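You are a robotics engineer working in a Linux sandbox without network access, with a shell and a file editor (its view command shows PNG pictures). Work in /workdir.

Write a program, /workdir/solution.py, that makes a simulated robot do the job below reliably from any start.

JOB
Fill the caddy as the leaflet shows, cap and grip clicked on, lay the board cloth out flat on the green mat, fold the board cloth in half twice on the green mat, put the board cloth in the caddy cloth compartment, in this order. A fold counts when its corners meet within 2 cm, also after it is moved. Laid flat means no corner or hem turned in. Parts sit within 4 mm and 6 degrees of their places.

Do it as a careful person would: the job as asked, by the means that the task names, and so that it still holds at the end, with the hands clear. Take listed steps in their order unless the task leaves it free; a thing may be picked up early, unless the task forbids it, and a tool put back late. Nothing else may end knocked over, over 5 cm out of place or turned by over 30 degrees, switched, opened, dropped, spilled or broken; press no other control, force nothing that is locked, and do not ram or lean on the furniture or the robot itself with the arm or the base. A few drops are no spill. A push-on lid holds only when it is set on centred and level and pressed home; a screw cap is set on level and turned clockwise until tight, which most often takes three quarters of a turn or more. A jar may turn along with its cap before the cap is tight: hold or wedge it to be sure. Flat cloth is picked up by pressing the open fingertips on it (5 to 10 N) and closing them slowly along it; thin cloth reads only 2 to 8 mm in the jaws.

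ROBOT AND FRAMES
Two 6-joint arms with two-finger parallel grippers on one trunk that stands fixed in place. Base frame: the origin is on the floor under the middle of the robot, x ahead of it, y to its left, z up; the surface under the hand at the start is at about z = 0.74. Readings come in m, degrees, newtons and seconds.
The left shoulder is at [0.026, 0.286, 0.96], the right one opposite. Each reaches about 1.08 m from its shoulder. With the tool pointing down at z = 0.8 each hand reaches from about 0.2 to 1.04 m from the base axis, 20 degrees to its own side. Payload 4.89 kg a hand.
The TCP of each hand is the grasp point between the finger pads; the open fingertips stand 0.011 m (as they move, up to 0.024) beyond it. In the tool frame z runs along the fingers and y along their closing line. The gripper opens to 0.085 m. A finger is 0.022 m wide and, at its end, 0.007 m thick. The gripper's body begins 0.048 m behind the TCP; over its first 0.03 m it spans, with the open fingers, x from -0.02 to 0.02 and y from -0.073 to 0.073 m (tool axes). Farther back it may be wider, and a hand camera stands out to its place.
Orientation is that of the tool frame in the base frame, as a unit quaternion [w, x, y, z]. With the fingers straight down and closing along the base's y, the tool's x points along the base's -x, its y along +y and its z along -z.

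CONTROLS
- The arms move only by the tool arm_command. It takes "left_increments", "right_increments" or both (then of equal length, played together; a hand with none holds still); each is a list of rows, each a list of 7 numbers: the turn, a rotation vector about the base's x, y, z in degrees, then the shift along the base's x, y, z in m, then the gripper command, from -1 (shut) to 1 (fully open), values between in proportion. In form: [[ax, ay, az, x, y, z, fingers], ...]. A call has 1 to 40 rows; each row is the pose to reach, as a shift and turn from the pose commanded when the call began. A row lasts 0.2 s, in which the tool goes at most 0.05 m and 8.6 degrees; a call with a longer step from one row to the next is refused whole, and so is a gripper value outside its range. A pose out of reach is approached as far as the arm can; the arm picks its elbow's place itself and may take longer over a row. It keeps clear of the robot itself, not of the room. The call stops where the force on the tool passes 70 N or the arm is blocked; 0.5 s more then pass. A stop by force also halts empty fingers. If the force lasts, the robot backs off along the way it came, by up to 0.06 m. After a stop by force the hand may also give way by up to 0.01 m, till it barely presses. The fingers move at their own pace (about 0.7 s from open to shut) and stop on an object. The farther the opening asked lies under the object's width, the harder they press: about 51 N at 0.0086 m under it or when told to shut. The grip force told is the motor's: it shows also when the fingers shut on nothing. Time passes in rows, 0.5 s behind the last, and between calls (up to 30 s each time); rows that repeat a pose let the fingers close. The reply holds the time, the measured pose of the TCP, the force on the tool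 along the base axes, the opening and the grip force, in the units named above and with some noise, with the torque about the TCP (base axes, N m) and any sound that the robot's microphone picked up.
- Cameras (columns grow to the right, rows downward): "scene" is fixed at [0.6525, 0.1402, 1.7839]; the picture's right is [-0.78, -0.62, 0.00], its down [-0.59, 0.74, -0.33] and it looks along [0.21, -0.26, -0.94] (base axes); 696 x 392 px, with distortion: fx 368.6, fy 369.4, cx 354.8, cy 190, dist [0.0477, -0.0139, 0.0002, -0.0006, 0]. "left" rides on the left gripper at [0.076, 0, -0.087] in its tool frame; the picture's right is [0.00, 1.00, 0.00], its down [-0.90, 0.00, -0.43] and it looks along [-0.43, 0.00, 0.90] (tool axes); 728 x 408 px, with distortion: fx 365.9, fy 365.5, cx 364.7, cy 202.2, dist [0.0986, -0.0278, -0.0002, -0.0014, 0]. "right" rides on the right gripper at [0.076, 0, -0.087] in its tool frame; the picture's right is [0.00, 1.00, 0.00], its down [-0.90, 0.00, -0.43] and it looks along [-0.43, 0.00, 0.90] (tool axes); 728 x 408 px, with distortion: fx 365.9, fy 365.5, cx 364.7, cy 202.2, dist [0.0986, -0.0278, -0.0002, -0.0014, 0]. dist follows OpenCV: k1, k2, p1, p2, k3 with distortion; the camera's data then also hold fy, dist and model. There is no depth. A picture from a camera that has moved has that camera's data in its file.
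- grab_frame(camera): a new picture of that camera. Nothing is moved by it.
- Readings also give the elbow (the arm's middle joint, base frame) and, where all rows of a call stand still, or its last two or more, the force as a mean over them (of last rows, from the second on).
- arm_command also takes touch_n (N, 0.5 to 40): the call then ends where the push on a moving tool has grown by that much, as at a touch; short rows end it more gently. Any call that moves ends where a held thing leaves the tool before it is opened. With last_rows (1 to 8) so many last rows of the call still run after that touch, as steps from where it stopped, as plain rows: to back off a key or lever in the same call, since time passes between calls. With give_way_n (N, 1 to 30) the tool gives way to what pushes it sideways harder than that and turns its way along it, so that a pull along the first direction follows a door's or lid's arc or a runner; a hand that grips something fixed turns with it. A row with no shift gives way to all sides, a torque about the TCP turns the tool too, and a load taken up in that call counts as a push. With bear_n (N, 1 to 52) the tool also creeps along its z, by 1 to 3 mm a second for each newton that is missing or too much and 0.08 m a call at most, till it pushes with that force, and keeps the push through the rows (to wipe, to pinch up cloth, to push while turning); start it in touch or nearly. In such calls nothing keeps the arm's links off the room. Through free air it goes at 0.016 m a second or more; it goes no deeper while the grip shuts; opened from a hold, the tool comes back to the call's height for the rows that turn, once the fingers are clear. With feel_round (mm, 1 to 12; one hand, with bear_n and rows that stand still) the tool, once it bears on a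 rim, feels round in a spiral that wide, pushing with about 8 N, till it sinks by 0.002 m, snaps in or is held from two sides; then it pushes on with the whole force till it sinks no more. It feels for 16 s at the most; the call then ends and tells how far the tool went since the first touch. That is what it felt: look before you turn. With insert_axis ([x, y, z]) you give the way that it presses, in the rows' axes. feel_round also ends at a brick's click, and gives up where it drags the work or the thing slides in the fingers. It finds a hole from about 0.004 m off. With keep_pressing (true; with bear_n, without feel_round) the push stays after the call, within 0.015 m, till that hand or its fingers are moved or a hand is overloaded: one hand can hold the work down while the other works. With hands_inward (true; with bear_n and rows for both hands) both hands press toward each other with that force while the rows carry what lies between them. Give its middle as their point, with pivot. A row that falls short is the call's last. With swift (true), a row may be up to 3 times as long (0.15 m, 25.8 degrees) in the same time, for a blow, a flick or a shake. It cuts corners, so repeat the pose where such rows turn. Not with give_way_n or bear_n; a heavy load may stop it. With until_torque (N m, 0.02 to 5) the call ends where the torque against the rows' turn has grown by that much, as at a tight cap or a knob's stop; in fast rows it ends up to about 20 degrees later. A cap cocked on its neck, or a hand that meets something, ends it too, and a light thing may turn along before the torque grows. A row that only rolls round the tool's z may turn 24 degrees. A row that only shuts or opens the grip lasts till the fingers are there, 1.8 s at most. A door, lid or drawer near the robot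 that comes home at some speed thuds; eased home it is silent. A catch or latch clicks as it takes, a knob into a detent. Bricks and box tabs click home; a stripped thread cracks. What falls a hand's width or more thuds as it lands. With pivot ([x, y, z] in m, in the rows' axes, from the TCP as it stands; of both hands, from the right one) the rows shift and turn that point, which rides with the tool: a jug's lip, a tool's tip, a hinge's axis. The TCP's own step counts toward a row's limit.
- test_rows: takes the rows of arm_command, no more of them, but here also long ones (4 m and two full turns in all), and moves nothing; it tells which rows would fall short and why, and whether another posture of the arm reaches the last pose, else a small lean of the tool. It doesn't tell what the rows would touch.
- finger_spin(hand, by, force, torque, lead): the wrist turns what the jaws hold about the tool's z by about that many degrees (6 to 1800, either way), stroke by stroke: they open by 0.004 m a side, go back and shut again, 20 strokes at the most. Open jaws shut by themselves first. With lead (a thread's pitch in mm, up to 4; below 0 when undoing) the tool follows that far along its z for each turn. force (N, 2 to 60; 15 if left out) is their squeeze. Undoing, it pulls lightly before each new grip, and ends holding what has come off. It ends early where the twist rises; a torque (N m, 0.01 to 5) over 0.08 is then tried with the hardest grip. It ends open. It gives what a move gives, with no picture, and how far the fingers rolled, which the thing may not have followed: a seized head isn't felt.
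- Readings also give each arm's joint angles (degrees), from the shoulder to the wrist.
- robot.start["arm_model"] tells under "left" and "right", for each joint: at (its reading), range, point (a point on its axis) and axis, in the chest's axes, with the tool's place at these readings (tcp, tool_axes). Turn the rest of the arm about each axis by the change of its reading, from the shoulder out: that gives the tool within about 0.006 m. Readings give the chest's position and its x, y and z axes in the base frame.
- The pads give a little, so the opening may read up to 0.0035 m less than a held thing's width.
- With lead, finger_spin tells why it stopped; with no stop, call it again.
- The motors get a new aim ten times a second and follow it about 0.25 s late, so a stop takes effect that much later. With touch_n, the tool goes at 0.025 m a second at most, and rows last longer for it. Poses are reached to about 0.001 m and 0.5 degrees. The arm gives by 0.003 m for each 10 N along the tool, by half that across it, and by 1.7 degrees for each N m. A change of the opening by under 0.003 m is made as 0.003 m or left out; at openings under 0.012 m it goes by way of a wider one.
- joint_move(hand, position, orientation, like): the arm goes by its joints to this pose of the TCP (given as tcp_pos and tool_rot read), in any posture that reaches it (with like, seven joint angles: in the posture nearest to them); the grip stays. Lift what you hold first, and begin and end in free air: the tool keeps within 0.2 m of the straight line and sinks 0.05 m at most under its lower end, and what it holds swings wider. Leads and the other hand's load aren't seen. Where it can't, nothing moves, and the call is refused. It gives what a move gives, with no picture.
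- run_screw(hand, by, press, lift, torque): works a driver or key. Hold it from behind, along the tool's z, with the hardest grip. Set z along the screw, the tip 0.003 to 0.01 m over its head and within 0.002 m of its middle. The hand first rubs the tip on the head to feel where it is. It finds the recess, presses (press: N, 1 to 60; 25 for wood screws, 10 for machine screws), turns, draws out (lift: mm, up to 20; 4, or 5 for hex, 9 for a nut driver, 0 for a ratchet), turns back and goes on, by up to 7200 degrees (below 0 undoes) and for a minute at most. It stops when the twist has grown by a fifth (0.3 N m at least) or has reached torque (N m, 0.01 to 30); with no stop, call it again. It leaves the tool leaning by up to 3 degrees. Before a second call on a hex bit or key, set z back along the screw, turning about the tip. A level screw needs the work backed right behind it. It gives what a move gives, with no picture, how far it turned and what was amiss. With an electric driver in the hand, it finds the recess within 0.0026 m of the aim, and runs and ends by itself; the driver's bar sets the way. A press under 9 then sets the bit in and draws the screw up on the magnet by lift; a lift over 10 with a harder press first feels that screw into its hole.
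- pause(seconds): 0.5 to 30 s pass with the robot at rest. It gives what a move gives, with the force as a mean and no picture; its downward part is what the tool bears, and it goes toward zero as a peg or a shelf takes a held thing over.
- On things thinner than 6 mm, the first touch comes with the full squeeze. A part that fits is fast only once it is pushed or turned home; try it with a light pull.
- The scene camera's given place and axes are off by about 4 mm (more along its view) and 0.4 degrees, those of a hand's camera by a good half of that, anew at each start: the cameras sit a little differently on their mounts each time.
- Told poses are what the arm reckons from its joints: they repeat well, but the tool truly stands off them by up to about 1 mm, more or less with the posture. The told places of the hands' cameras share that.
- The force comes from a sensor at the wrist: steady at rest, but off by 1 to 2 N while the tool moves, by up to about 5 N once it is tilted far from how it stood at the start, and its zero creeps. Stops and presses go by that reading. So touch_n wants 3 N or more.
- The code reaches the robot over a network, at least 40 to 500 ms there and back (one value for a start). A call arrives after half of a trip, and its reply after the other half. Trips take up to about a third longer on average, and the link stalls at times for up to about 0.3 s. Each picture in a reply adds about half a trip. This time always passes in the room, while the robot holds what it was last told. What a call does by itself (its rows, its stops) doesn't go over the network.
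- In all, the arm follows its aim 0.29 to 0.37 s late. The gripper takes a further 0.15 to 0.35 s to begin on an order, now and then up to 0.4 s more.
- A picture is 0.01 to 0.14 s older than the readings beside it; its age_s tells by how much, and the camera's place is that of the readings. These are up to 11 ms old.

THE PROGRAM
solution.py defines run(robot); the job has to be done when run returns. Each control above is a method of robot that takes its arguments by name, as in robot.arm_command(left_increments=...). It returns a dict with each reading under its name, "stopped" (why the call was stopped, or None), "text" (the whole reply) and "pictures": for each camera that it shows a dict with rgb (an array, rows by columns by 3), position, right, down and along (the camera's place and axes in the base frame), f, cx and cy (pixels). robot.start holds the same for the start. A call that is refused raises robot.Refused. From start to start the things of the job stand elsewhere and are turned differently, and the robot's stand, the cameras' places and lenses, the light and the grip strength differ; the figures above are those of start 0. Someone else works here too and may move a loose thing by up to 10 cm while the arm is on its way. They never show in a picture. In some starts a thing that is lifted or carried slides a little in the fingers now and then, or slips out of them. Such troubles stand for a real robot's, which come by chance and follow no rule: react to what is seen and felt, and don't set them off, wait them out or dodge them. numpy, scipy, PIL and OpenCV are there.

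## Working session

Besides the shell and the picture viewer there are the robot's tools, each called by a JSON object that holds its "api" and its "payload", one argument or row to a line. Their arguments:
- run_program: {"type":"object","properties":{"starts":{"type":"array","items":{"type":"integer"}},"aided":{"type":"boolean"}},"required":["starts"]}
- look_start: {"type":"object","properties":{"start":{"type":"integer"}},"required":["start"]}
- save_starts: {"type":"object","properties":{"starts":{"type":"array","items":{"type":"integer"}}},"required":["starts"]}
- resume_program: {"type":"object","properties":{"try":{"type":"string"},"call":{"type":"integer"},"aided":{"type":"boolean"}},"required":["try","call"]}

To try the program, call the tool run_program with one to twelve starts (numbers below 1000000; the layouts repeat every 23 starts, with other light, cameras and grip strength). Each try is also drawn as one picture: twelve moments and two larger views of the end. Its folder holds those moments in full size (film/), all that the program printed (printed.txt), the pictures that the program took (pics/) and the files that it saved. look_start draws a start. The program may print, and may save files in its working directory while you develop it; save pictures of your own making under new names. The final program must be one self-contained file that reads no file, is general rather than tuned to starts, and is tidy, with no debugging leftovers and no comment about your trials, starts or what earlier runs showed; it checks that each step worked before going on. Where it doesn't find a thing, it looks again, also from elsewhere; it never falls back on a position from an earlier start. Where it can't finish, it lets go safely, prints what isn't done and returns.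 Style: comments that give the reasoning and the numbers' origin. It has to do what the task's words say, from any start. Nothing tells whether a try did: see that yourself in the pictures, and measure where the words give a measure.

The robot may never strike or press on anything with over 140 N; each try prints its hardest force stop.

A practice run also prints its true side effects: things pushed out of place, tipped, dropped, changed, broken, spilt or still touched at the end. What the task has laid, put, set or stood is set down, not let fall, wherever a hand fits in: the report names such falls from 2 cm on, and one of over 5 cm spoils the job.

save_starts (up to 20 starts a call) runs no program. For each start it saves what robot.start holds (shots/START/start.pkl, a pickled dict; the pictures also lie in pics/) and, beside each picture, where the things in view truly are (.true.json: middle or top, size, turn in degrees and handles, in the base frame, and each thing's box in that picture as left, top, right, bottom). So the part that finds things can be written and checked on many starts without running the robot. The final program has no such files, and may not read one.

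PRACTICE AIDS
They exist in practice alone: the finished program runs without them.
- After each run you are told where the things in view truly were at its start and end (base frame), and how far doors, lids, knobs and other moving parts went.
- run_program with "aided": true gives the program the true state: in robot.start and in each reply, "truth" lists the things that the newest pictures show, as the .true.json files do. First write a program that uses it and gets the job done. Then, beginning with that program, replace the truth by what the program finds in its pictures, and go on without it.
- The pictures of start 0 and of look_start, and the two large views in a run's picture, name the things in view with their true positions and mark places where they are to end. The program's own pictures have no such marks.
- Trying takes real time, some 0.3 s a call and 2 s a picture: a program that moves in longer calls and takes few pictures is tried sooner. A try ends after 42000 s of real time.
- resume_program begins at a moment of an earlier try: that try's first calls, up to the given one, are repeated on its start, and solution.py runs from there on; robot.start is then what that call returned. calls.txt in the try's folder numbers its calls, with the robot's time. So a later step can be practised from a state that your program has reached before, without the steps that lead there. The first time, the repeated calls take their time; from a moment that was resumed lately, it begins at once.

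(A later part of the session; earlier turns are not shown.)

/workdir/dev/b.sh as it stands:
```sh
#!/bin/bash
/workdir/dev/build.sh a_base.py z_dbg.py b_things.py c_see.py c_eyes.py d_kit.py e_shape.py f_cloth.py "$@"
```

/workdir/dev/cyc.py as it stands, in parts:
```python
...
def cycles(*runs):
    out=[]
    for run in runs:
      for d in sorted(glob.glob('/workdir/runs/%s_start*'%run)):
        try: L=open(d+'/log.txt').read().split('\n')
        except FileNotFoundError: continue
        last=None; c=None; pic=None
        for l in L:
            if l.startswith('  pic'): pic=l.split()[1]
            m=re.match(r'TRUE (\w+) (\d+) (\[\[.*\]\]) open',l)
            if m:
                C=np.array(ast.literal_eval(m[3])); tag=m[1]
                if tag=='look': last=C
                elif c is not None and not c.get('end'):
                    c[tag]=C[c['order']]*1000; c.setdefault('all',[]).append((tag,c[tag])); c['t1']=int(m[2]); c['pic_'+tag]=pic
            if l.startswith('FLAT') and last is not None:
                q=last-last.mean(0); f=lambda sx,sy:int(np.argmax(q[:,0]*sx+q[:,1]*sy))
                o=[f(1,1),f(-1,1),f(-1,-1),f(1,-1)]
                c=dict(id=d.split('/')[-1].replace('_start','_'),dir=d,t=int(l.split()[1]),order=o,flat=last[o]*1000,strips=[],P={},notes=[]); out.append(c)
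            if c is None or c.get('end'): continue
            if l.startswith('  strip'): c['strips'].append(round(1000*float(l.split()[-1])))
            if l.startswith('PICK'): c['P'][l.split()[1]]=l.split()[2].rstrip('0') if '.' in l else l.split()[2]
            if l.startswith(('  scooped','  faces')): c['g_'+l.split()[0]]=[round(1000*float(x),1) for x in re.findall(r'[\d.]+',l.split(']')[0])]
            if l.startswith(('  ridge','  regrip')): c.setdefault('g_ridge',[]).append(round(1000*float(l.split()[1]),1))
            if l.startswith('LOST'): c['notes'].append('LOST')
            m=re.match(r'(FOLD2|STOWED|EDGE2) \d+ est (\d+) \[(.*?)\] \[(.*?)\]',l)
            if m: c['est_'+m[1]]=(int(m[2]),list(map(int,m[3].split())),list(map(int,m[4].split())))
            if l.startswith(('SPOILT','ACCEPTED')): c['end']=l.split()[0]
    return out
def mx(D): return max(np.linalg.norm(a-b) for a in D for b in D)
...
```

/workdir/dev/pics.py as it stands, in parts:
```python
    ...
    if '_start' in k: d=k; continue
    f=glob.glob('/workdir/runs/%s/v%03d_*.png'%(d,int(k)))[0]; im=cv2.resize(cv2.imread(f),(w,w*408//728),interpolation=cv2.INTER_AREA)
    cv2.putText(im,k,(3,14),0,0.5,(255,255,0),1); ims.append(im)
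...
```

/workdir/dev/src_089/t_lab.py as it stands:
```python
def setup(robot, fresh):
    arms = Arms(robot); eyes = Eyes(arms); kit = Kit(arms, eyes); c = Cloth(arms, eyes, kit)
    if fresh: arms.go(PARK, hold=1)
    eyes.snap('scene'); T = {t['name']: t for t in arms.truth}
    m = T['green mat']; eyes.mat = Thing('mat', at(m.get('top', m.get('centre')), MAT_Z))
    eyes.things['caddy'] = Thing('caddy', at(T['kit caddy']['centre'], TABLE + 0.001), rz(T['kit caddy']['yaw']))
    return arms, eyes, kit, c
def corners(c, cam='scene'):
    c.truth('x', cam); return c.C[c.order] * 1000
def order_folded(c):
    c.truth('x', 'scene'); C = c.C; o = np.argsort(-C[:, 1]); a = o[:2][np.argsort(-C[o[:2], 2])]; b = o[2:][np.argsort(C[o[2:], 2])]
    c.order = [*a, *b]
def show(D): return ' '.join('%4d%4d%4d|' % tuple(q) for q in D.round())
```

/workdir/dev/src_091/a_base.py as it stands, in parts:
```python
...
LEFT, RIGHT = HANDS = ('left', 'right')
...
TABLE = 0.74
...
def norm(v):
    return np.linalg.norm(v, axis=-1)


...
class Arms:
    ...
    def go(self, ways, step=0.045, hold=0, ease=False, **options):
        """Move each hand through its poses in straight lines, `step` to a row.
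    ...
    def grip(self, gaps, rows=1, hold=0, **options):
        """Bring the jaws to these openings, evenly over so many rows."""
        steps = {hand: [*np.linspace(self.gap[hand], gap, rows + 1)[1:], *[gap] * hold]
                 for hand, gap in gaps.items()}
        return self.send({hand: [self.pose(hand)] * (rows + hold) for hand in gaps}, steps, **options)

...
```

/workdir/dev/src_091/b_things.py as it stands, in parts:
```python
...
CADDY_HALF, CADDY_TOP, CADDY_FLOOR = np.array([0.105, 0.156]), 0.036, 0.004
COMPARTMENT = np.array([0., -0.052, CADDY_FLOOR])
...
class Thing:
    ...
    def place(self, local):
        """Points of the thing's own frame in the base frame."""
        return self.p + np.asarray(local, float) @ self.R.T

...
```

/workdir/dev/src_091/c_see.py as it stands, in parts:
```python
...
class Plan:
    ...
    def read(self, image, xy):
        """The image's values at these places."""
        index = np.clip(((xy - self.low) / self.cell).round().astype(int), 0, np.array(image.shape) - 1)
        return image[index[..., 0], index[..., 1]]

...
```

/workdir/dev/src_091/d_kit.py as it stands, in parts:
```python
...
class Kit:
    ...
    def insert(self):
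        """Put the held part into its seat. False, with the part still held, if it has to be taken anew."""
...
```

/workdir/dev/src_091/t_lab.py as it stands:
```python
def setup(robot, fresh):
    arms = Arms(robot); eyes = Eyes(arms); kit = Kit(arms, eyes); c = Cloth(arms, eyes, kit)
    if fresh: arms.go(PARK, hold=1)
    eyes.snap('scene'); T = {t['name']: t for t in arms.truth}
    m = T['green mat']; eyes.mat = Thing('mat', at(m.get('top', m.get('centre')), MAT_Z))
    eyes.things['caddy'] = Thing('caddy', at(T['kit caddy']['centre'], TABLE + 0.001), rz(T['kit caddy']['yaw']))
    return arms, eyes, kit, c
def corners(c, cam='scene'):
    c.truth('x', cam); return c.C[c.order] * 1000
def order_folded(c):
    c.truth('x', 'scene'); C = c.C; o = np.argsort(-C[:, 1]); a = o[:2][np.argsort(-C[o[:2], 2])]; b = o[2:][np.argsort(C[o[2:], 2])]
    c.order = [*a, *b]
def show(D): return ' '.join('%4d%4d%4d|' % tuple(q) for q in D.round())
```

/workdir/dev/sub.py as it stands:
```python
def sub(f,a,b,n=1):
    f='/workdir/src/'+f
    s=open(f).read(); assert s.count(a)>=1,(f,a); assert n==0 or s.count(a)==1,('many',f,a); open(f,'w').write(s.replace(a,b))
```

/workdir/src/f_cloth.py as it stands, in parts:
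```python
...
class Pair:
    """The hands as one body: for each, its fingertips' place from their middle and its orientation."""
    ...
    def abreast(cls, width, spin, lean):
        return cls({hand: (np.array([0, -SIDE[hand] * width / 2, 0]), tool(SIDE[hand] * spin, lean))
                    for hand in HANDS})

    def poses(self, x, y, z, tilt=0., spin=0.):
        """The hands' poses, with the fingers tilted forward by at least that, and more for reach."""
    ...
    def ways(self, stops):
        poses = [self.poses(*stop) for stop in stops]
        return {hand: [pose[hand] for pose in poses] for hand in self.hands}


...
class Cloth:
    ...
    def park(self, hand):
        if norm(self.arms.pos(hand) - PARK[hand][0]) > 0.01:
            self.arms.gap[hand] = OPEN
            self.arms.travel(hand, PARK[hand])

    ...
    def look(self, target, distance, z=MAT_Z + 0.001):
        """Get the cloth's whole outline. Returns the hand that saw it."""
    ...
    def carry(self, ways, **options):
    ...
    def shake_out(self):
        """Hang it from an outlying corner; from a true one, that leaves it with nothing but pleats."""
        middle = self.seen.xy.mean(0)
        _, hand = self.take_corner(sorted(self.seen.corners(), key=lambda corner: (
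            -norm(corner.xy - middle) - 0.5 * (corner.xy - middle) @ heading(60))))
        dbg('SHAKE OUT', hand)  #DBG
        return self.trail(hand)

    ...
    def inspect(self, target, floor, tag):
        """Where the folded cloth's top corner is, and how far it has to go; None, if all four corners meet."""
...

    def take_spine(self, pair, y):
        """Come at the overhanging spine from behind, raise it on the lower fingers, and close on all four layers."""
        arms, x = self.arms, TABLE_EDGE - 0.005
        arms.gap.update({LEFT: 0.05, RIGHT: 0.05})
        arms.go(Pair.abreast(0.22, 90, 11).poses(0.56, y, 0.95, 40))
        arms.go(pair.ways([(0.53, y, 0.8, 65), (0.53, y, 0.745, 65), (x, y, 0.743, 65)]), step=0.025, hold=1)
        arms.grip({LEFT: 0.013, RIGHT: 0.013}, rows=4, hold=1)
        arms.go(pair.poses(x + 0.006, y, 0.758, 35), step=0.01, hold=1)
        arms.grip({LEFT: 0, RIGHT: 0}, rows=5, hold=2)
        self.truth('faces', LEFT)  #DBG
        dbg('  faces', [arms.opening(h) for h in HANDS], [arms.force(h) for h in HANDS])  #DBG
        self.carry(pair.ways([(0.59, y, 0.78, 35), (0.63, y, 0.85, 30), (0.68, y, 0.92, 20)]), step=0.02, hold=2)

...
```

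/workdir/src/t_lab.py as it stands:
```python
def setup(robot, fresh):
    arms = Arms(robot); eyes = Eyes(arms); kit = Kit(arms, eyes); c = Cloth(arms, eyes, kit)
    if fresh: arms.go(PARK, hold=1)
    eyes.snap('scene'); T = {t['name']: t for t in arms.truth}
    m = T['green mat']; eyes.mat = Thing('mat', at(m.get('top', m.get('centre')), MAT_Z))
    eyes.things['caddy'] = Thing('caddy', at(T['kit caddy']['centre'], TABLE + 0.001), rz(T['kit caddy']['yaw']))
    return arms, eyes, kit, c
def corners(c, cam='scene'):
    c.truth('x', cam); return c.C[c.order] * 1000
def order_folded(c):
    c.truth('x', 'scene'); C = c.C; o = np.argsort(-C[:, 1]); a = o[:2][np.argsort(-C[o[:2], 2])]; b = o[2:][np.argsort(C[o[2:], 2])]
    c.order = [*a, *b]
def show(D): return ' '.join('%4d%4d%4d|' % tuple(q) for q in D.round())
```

View /workdir/dev/a.png

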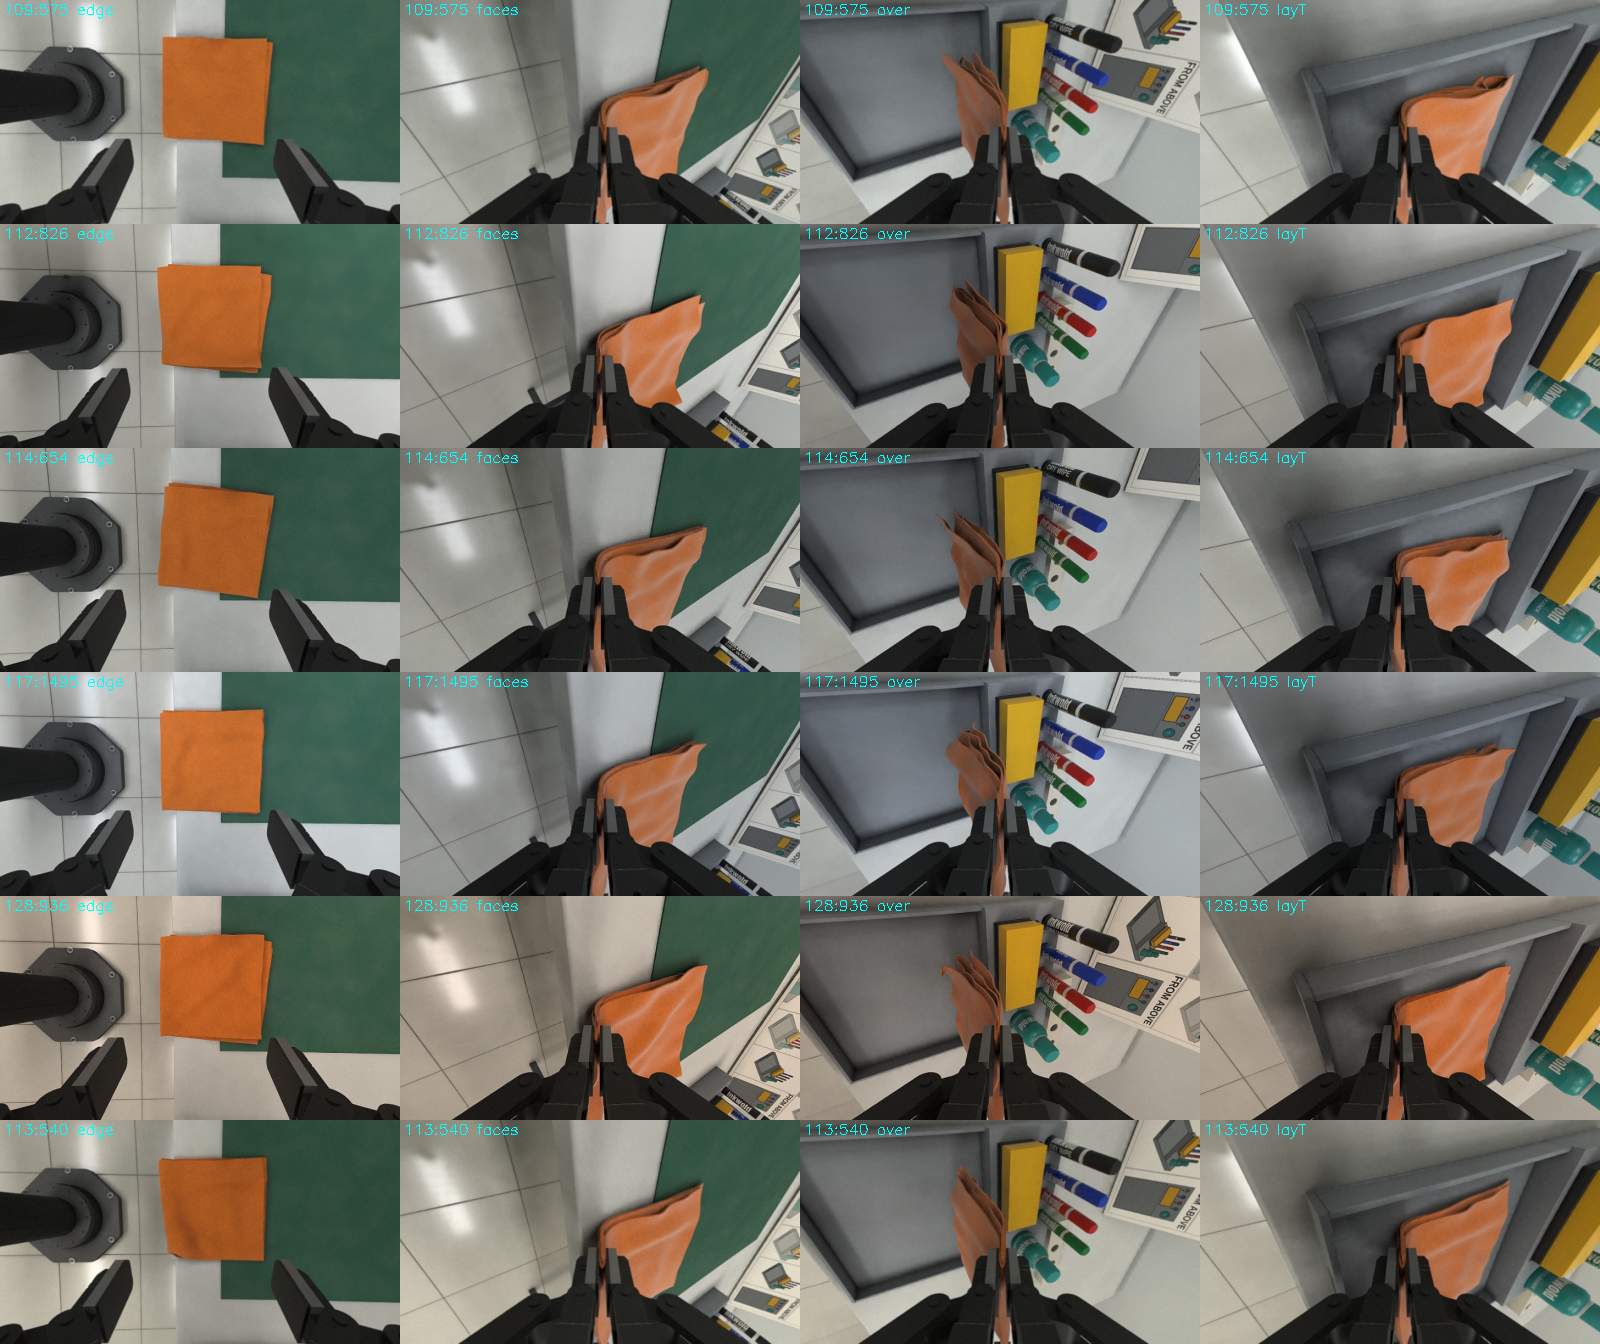

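```bash
cd /workdir; python3 - <<'E'
import sys; sys.path.insert(0,'/workdir/dev')
from cyc import *
for run in ('085','086','091','093'):
    seen={}; out={}
    for c in cycles(run):
        if 'fold1' not in c: continue
        L=open(c['dir']+'/log.txt').read(); L=L[:L.index('FLAT %d'%c['t'])]
        n=L.count('SHAKE OUT'); f=c['fold1']; e=max(np.linalg.norm(f[0]-f[1]),np.linalg.norm(f[2]-f[3]))
        out.setdefault(0 if n==0 else 1 if n<5 else 2,[]).append('%d/%d/%d'%(e,c['flat'][:,2].max()-743,f[:,2].max()-743))
    for k in sorted(out): print(run,'shakes',['0','1-4','5+'][k],*out[k])
for c in cycles('093'):
    f=c['fold1']; e=max(np.linalg.norm(f[0]-f[1]),np.linalg.norm(f[2]-f[3]))
    if e>12 or ('FOLD2' in c and mx(c['FOLD2'])>16): print(c['id'][4:],c['t'],'flat z',(c['flat'][:,2]-743).astype(int),'f1 z',(f[:,2]-743).astype(int),'L',(f[0]-f[1]).astype(int),'R',(f[3]-f[2]).astype(int),'f2 z',(c['FOLD2'][:,2]-743).astype(int),round(mx(c['FOLD2'])))
E
python3 - <<'E'
import sys; sys.path.insert(0,'/workdir/dev')
from cyc import *
import cv2
C={(c['id'][4:],c['t']):c for c in cycles('093')}; ims=[]
for k in [('108',753),('108',1152),('111',1197),('114',1353),('117',728),('117',1495),('126',1369),('128',936),('118',1442),('114',654),('112',826),('111',602)]:
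    c=C[k]; n=int(c['pic_FOLD2'][1:4])+2
    im=cv2.imread(glob.glob(c['dir']+'/v%03d_*.png'%n)[0]); r=im[...,2].astype(int)-im[...,0]; ys,xs=np.nonzero((r>70)&(im[...,1]<0.65*im[...,2]))
    ims.append(cv2.resize(im,(400,224),interpolation=cv2.INTER_AREA)); cv2.putText(ims[-1],'%s:%d'%k,(3,14),0,0.5,(255,255,0),1)
    x0,y0=int(np.median(xs)),int(np.median(ys)); crop=cv2.getRectSubPix(im,(260,200),(x0,y0)); ims[-1]=cv2.resize(crop,(390,300),interpolation=cv2.INTER_CUBIC); cv2.putText(ims[-1],'%s:%d'%k,(3,14),0,0.5,(255,255,0),1)
cv2.imwrite('/workdir/dev/a.png',np.vstack([np.hstack(ims[k:k+4]) for k in (0,4,8)]))
E
```

```text
085 shakes 0 3/2/2 3/0/2 13/8/10 8/8/8 5/1/2 17/5/6 9/6/8 10/1/1 5/1/1 6/3/2 6/8/3 3/0/1 5/4/1 5/1/1 4/5/1 9/7/8 8/7/9 5/2/4 4/0/3 9/6/5 5/2/4 6/3/5 7/2/3 20/2/3
085 shakes 1-4 8/0/2 26/7/6 2/0/6 33/6/6 6/0/6 9/9/6 55/1/3 18/4/3 3/0/1 7/7/10 10/4/10 8/7/8 4/1/2 12/0/2 2/1/3 21/0/3
086 shakes 0 5/16/2 9/9/9 3/1/3 11/9/11 5/0/1 5/0/1 7/6/6 9/5/8
086 shakes 1-4 10/10/10 11/9/12 11/7/10 14/10/13 5/0/4 9/3/6
086 shakes 5+ 16/18/16 10/3/9 16/13/16 9/0/9 24/4/18 13/1/1 26/4/11 8/6/7 6/5/9 11/6/8 16/11/17 6/5/11 7/7/8 5/3/2 13/6/19 4/4/1
091 shakes 0 25/4/7 7/5/4 8/4/7 8/3/5 4/9/4 18/4/7 4/9/3 3/0/2 4/0/2 5/9/5
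091 shakes 1-4 8/3/6 9/2/1 3/3/3 33/3/11 10/7/9 4/8/3 7/1/2 83/2/13 8/1/4 7/3/4 4/1/2 12/10/12 10/7/10 4/4/2
091 shakes 5+ 11/1/1 22/5/9 7/2/9 6/13/8 27/7/7 20/4/11 6/5/2
093 shakes 0 5/0/1 3/1/3 20/4/11 4/1/1 4/3/5 5/0/1
093 shakes 1-4 9/6/9 7/2/11 7/5/6 14/10/16 9/2/3 7/6/2 7/4/5 9/1/0 4/3/2 16/10/24 12/7/11
093 shakes 5+ 5/6/7 21/7/10 13/6/18 30/5/19
108 753 flat z [0 0 1 6] f1 z [1 0 0 9] L [ 2 -5  1] R [-1 -3  9] f2 z [ 7  8 10 16] 26
108 1152 flat z [0 1 0 2] f1 z [ 3  4  7 11] L [ 3 -7 -1] R [ 0 -5  4] f2 z [ 4  7 18 17] 17
111 602 flat z [0 0 0 0] f1 z [1 0 0 0] L [-1  5  1] R [3 2 0] f2 z [0 0 1 3] 19
111 1197 flat z [ 1  9  1 10] f1 z [ 1  0  5 16] L [-1  2  1] R [-5  8 11] f2 z [ 0  5  8 19] 20
112 826 flat z [0 1 6 1] f1 z [1 0 0 2] L [ 2 -4  1] R [ 0 -7  2] f2 z [0 0 2 6] 17
114 1353 flat z [2 0 5 7] f1 z [ 6  7  0 10] L [16 14 -1] R [ 0  1 10] f2 z [ 0  0  7 19] 20
117 728 flat z [1 0 0 4] f1 z [ 2  0  7 11] L [ 6 -2  2] R [ 12 -16   4] f2 z [ 0  1 15 16] 18
117 1495 flat z [0 4 0 6] f1 z [ 2  0 11 18] L [-2 -4  2] R [ 8 -9  7] f2 z [ 9 14 23 29] 25
118 1442 flat z [ 2  0  0 10] f1 z [24 16  1 10] L [14 -3  8] R [0 1 9] f2 z [ 0  0  2 17] 39
126 537 flat z [0 0 0 3] f1 z [1 0 2 5] L [-2  3  1] R [0 3 3] f2 z [0 0 2 6] 17
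126 1369 flat z [0 0 0 5] f1 z [ 1  0 12 19] L [ 2 -5  1] R [ 18 -24   7] f2 z [ 1  2 18 21] 31
128 936 flat z [7 1 6 1] f1 z [11  0  0  5] L [-1 -6 11] R [-4 -3  5] f2 z [ 0  0  0 10] 35
```

View /workdir/dev/a.png

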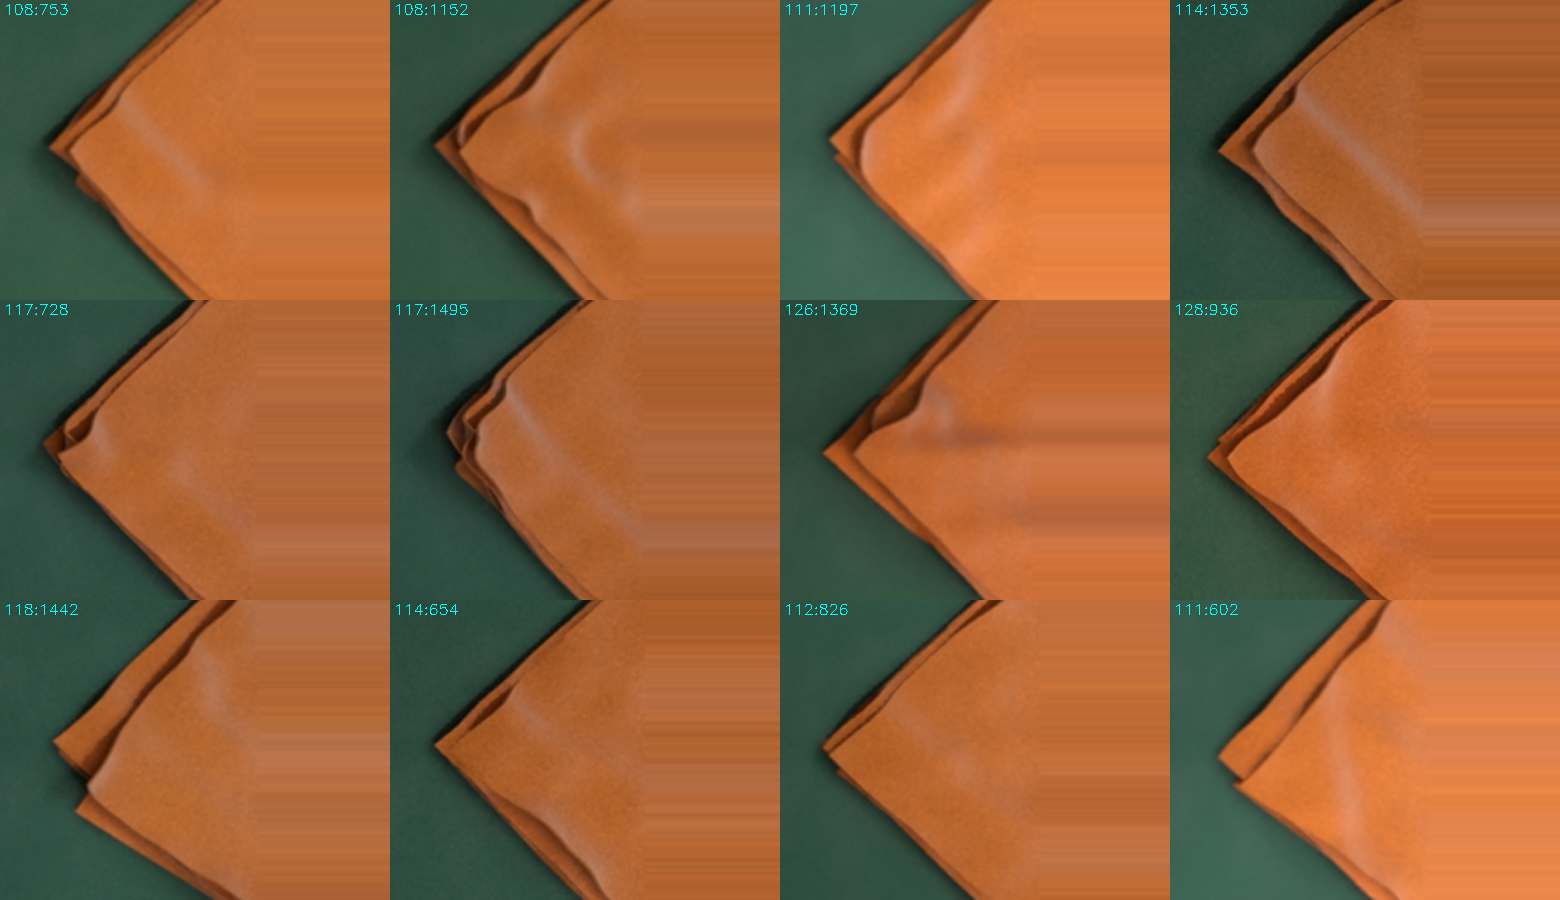

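```bash
cd /workdir; for s in 114 112 109; do grep -E "^TRUE (edge|faces)|^mat" runs/093_start$s/log.txt | head -3 | cut -c1-150; done; head -3 runs/093_start114/calls.txt | cut -c1-200; awk '{print}' runs/093_start114/calls.txt | grep -nE " 8[2-4][0-9]\.[0-9]" | cut -c1-110; python3 - <<'E'
import sys; sys.path.insert(0,'/workdir/dev')
from cyc import *
for c in cycles('093'): print(c['id'],c['t'],c['order'],end='; ')
E
sed -n 1,154p src/b_things.py
```

```text
mat [0.8355 0.1083 0.742 ] 0.2191 0.9988 [ 0.0035  0.0009  0.0054 -0.1216  0.0052 -0.2203]
TRUE edge 811 [[0.718, 0.092, 0.743], [0.715, 0.092, 0.749], [0.723, 0.091, 0.747], [0.721, 0.092, 0.745]] open 0.2700 top 0.7560 pairs [3, 4, 6, 7, 7
TRUE faces 852 [[0.717, 0.093, 0.743], [0.715, 0.092, 0.748], [0.722, 0.091, 0.747], [0.721, 0.092, 0.745]] open 0.2500 top 0.7760 pairs [2, 5, 5, 7, 
mat [0.8346 0.1084 0.742 ] 0.2743 0.9966 [ 0.0027 -0.0019 -0.     -0.14    0.1394 -0.1308]
TRUE edge 987 [[0.707, 0.103, 0.747], [0.722, 0.091, 0.746], [0.723, 0.09, 0.745], [0.707, 0.098, 0.743]] open 0.2700 top 0.7680 pairs [2, 6, 17, 18, 
TRUE faces 1014 [[0.707, 0.103, 0.747], [0.722, 0.091, 0.746], [0.723, 0.09, 0.745], [0.707, 0.098, 0.743]] open 0.2600 top 0.7740 pairs [2, 6, 17, 18
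mat [0.8346 0.059  0.742 ] -0.2728 0.8591 [-0.0003  0.002   0.002  -0.0685  0.0377 -0.0006]
TRUE edge 752 [[0.709, 0.094, 0.743], [0.715, 0.09, 0.746], [0.716, 0.089, 0.748], [0.707, 0.094, 0.749]] open 0.2600 top 0.7590 pairs [2, 6, 8, 9, 10
TRUE faces 776 [[0.706, 0.095, 0.743], [0.714, 0.09, 0.746], [0.715, 0.089, 0.748], [0.707, 0.094, 0.749]] open 0.2500 top 0.7730 pairs [2, 6, 9, 9, 1
1 2.6 s arm_command
2 4.9 s arm_command
3 5.1 s grab_frame
372:372 821.5 s arm_command
373:373 826.2 s arm_command
374:374 829.9 s arm_command
375:375 832.2 s arm_command
376:376 834.5 s arm_command
093_108 753 [3, 0, 1, 2]; 093_108 1152 [3, 0, 1, 2]; 093_109 575 [0, 1, 2, 3]; 093_109 1132 [2, 1, 0, 3]; 093_111 602 [2, 1, 0, 3]; 093_111 1197 [0, 1, 2, 3]; 093_112 704 [2, 3, 0, 1]; 093_112 826 [3, 2, 1, 0]; 093_113 540 [2, 1, 0, 3]; 093_114 654 [0, 3, 2, 1]; 093_114 1353 [2, 1, 0, 3]; 093_117 728 [1, 2, 3, 0]; 093_117 1495 [1, 2, 3, 0]; 093_118 492 [2, 1, 0, 3]; 093_118 993 [1, 0, 3, 2]; 093_118 1116 [0, 1, 2, 3]; 093_118 1442 [2, 1, 0, 3]; 093_126 537 [2, 1, 0, 3]; 093_126 1369 [1, 2, 3, 0]; 093_128 535 [0, 1, 2, 3]; 093_128 936 [3, 0, 1, 2]; # ---------------------------------------------------------------- the things of the kit
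# Sizes were measured in close-ups from the hand camera. Each thing's origin is the middle
# of its foot, with z up.

def ring(radius, z, x=0., y=0., count=32):
    angles = np.arange(count) * 2 * np.pi / count
    return np.stack([x + radius * np.cos(angles), y + radius * np.sin(angles), z + 0 * angles], 1)


def balls_along(xs, ys, zs, radius):
    points = grid(xs, ys, zs)
    return np.c_[points, np.full(len(points), radius)]


class Shape:
    """A part: its convex outline, the balls that stand for it as an obstacle, and its grip."""

    def __init__(self, colour, outline, balls, width, height, length=None, grip_z=None,
                 plain=(), printed=(), foot=-1.):
        self.colour, self.outline, self.balls = colour, outline, balls
        self.width, self.height = width, height
        self.length = length     # boxes only: along their x
        self.grip_z = grip_z     # tall parts only: where the TCP takes them
        self.plain = plain       # round parts only: heights that show the pure colour
        self.printed = printed   # spans of height where print or a white piece breaks the outline
        self.foot = foot         # seen from above, the outline below this is lost in glare and shadow


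def box_shape(colour, height, inset=0.):
    half = np.array([0.0545, 0.0235])
    outline = np.vstack([grid(*np.outer(half - inset, [-1, 1]), [0]),
                         grid(*np.outer(half, [-1, 1]), [0.008, height])])
    balls = balls_along(np.linspace(-0.047, 0.047, 7), [-0.016, 0, 0.016], [0.014], 0.009)
    return Shape(colour, outline, balls, 2 * half[1], height, length=2 * half[0], foot=height - 0.005)


def round_shape(colour, profile, height, **more):
    radius = max(r for r, _ in profile)
    zs = np.arange(height - 0.006, 0, -0.012)
    balls = balls_along([0], [0], zs, radius)
    balls[:, 3] = np.interp(zs, [z for _, z in profile], [r for r, _ in profile])
    outline = np.vstack([ring(r, z) for r, z in profile])
    return Shape(colour, outline, balls, 2 * radius, height, **more)


PENS = ('black pen', 'blue pen', 'red pen', 'green pen')
PEN_BAND = 0.098    # the white ring under a pen's cap
SHAPES = {
    'pad': box_shape('black', 0.014, inset=0.0009),
    'grip': box_shape('yellow', 0.022),
    'bottle': round_shape('teal', [(0.02, 0.001), (0.02, 0.076), (0.0175, 0.084), (0.0125, 0.089)],
                          0.116, grip_z=0.076, plain=(0.01, 0.07, 0.08),
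                          printed=[(0.008, 0.062), (0.086, 1)], foot=0.01),
    'cap': round_shape('teal', [(0.0125, 0), (0.0125, 0.029), (0.0115, 0.03)], 0.03, plain=(0.01, 0.028)),
    **{pen: round_shape(pen.split()[0], [(0.0078, 0), (0.0078, 0.131), (0.0065, 0.134)], 0.134,
                        grip_z=0.121, plain=(0.115, 0.135), printed=[(0.029, 0.104)], foot=0.029)
       for pen in PENS},
}
BOTTLE_NECK = np.vstack([ring(0.012, 0.089), ring(0.011, 0.103), ring(0.006, 0.116)])
RACK_FLOOR, RACK_TOP = 0.005, 0.031

# The caddy: a cloth compartment at -y, and at +y a block with the holes.
CADDY_HALF, CADDY_TOP, CADDY_FLOOR = np.array([0.105, 0.156]), 0.036, 0.004
COMPARTMENT = np.array([0., -0.052, CADDY_FLOOR])
RECESS, BOTTLE_HOLE = np.array([-0.0342, 0.0815, 0.031]), np.array([0.074, 0.104, 0.005])
PEN_HOLES = [np.array([-0.082 + 0.036 * k, 0.134, 0.005]) for k in range(4)]
DOTS = [at(hole - [0, 0.0174, 0], CADDY_TOP) for hole in PEN_HOLES]
CADDY_MARKS = [*(ring(0.00865, CADDY_TOP - 0.001, *hole[:2]) for hole in PEN_HOLES),
               *(ring(0.0043, CADDY_TOP, *dot[:2]) for dot in DOTS),
               ring(0.021, CADDY_TOP - 0.001, *BOTTLE_HOLE[:2])]
MAT_HALF, MAT_Z = np.array([0.183, 0.167]), TABLE + 0.002
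CADDY_BALLS = np.vstack([
    balls_along([-0.102, 0.102], np.arange(-0.153, 0.05, 0.017), [0.026], 0.006),
    balls_along(np.linspace(-0.102, 0.102, 13), [-0.153], [0.026], 0.006),
    balls_along(np.linspace(-0.095, 0.095, 10), np.linspace(0.057, 0.146, 5), [0.024], 0.012)])


class Thing:
    def __init__(self, name, p, R=None, sunk=-1., contents=()):
        self.name, self.p = name, np.array(p, float)
        self.R = np.eye(3) if R is None else R
        self.shape = SHAPES.get(name)
        self.sunk = sunk            # up to this height it is out of sight in a hole
        self.contents = contents    # the things that it carries, in its own frame
        self.match = self.views = 0

    def rated(self, match, views):
        self.match, self.views = match, views
        return self

    @property
    def yaw(self):
        return bearing(self.R[:, 0])

    @property
    def upright(self):
        return self.R[2, 2] > 0.95

    @property
    def lying(self):
        return self.R[2, 2] < 0.7

    @property
    def across(self):
        """The level axis at right angles to its length."""
        return unit(np.cross(UP, self.R[:, 0 if self.shape.length else 2]))

    @property
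    def middle(self):
        return self.place([0, 0, self.shape.height / 2] if self.shape else [0, 0, 0])

    def place(self, local):
        """Points of the thing's own frame in the base frame."""
        return self.p + np.asarray(local, float) @ self.R.T

    def posed(self, p, R):
        return Thing(self.name, p, R, self.sunk, self.contents)

    def out_of(self, p, R):
        """This thing, given in the frame (p, R), in the base frame."""
        return self.posed(p + R @ self.p, R @ self.R)

    def into(self, p, R):
        return self.posed(R.T @ (self.p - p), R.T @ self.R)

    def carried(self):
        return [thing.out_of(self.p, self.R) for thing in self.contents]

    def moved(self, by):
        """The same thing, shifted by[:3] and turned by[3:] about its middle."""
        swing, middle = turn(by[3:]), self.middle
        return self.posed(middle + by[:3] + swing @ (self.p - middle), swing @ self.R)

    def pieces(self):
        """The convex pieces by which it is known in a picture, with their colours."""
        if self.name == 'caddy':
            return [(mark, 'mark') for mark in CADDY_MARKS]
        if self.name == 'mat':
            return [(grid(*np.outer(MAT_HALF, [-1, 1]), [0]), 'mat')]
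        return [(self.shape.outline, self.shape.colour)]

    def hides(self, other, eye):
        return (self.shape is not None and self.name != other.name
                and (other.shape is None or norm(self.middle - eye) < norm(other.middle - eye)))

    def balls(self):
        local = CADDY_BALLS if self.name == 'caddy' else self.shape.balls
        return np.c_[self.place(local[:, :3]), local[:, 3]]


def room_between(balls, others):
    if not len(others):
        return 1.
    return (norm(balls[:, None, :3] - others[:, :3]) - balls[:, None, 3] - others[:, 3]).min()
```

```bash
cd /workdir; python3 - <<'E'
import sys; sys.path.insert(0,'dev')
from sub import sub
sub('f_cloth.py',"def take_spine(self, pair, y):","def take_spine(self, pair, y, clamp=35):")
sub('f_cloth.py',"arms.go(pair.poses(x + 0.006, y, 0.758, 35), step=0.01, hold=1)","arms.go(pair.poses(x + 0.006, y, 0.758, clamp), step=0.01, hold=1)")
E
cat >> src/t_lab.py <<'E'
def loud(c):
    old = c.truth
    def truth(tag, cam=None):
        d = old(tag, cam)
        if tag not in ('look', 'x') and len(c.C): D = c.C[c.order] * 1000; print('%-8s' % tag, show(D - D.mean(0)), D.mean(0).round(), round(1000 * d[-1]))
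        return d
    c.truth = truth
E
cat > src/t_x.py <<'E'
LAB = True
def run(robot):
    arms, eyes, kit, c = setup(robot, False); c.order = [0, 3, 2, 1]; loud(c)
    eyes.mounts[LEFT] = np.array([0.0035, 0.0009, 0.0054, -0.1216, 0.0052, -0.2203])
    c.look([0.62, 0.02], 0.3, TABLE + 0.003); c.truth('edge'); c.park(LEFT)
    pair = Pair.abreast(0.118, 90, 11)
    c.take_spine(pair, c.seen.quad[:2, 1].mean() - 0.005, 55)
    x, y = eyes.things['caddy'].place(COMPARTMENT)[:2] - [0, 0.005]
    wall = x - 0.099
    c.carry(pair.poses(wall - 0.05, y, 0.92, 10), step=0.03, hold=2, ease=True)
    for k in range(2):
        if k: c.carry(pair.ways([(wall + 0.1, y, 0.85, 0), (wall + 0.05, y, 0.93, 0), (wall - 0.05, y, 0.93, 10)]), step=0.02, hold=2)
        c.truth('over', LEFT)
        for stops in ([(-0.045, 0.8, 0), (0.015, 0.792, -20), (0.055, 0.76, -25)], [(0.105, 0.757, -18)], [(0.15, 0.757, -8)]):
            c.carry(pair.ways([(wall + a, y, z, tilt) for a, z, tilt in stops]), step=0.013, hold=1)
            c.truth('drag', LEFT)
    arms.grip({hand: 0.018 for hand in HANDS}, rows=2); c.truth('open', LEFT)
    arms.go(pair.poses(wall + 0.172, y, 0.757, 12), step=0.006, hold=1); c.truth('ironed', LEFT)
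    arms.go(pair.poses(wall + 0.165, y, 0.87, 12), step=0.025); c.truth('up', LEFT)
    try: c.inspect([x, y], TABLE + CADDY_FLOOR, 'STOWED')
    except Spoilt: pass
E
dev/b.sh t_lab.py t_x.py
```

```text
2312 ../solution.py
```

{"api": "resume_program", "payload": {
  "try": "093_start114",
  "call": 376,
  "aided": true
}}

```text
start 114: the program crashed; ended at 886 s after 14 calls; force stops 0; side effects: care cloth is still touched; picture: runs/094_start114/film.png
truly, at the start (base frame, m): kit caddy middle [0.828, -0.1, 0.76], turned -70.0 degrees; kit pen middle [0.945, -0.428, 0.812], turned -90.0 degrees; kit pen middle [0.945, -0.336, 0.812], turned -90.0 degrees; kit pen middle [0.945, -0.474, 0.812], turned -90.0 degrees; kit pen middle [0.945, -0.382, 0.812], turned -90.0 degrees; cleaner bottle middle [0.842, -0.543, 0.798], turned -91.0 degrees; eraser pad middle [0.645, -0.319, 0.751], turned 151.0 degrees; spray cap middle [0.68, -0.435, 0.755], turned 51.0 degrees; eraser grip middle [0.831, -0.327, 0.751], turned -60.0 degrees; board cloth middle [0.815, 0.403, 0.761], its own corners [[0.741, 0.312, 0.744], [0.815, 0.401, 0.741], [0.82, 0.545, 0.741], [0.841, 0.337, 0.757]], 20% lying open; green mat top [0.835, 0.108, 0.742], turned -90.0 degrees; caddy cloth compartment top [0.779, -0.118, 0.745], turned -70.0 degrees
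truly, at the end (base frame, m): kit caddy middle [0.753, -0.293, 0.758], turned -89.0 degrees; kit pen middle [0.886, -0.209, 0.812], turned -70.0 degrees; kit pen middle [0.886, -0.245, 0.812], turned 41.0 degrees; kit pen middle [0.887, -0.282, 0.812], turned -1.0 degrees; kit pen middle [0.887, -0.317, 0.812], turned -3.0 degrees; cleaner bottle middle [0.858, -0.365, 0.803], turned -81.0 degrees; eraser pad middle [0.834, -0.258, 0.782], turned 91.0 degrees; spray cap middle [0.858, -0.365, 0.851], turned 56.0 degrees; eraser grip middle [0.834, -0.258, 0.797], turned -89.0 degrees; board cloth middle [0.681, -0.035, 0.829], its own corners [[0.712, -0.012, 0.761], [0.679, 0.014, 0.749], [0.738, -0.038, 0.743], [0.675, -0.072, 0.741]], 14% lying open; green mat top [0.835, 0.108, 0.742], turned -90.0 degrees; caddy cloth compartment top [0.701, -0.294, 0.744], turned -89.0 degrees
edge      -12 -12  13|    8 -17  -4|   16 -21  -4|  -10  50  -4| [744.  -5. 747.] 76
faces     -12 -12  13|    7 -17  -4|   15 -21  -4|  -11  50  -4| [744.  -5. 747.] 76
Traceback (most recent call last):
  File "solution.py", line 2296, in run
    c.take_spine(pair, c.seen.quad[:2, 1].mean() - 0.005, 55)
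    ~~~~~~~~~~~~^^^^^^^^^^^^^^^^^^^^^^^^^^^^^^^^^^^^^^^^^^^^^
  File "solution.py", line 2226, in take_spine
    self.carry(pair.ways([(0.59, y, 0.78, 35), (0.63, y, 0.85, 30), (0.68, y, 0.92, 20)]), step=0.02, hold=2)
    ~~~~~~~~~~^^^^^^^^^^^^^^^^^^^^^^^^^^^^^^^^^^^^^^^^^^^^^^^^^^^^^^^^^^^^^^^^^^^^^^^^^^^^^^^^^^^^^^^^^^^^^^^
  File "solution.py", line 1831, in carry
    raise Spoilt
<run_path>.Spoilt
```

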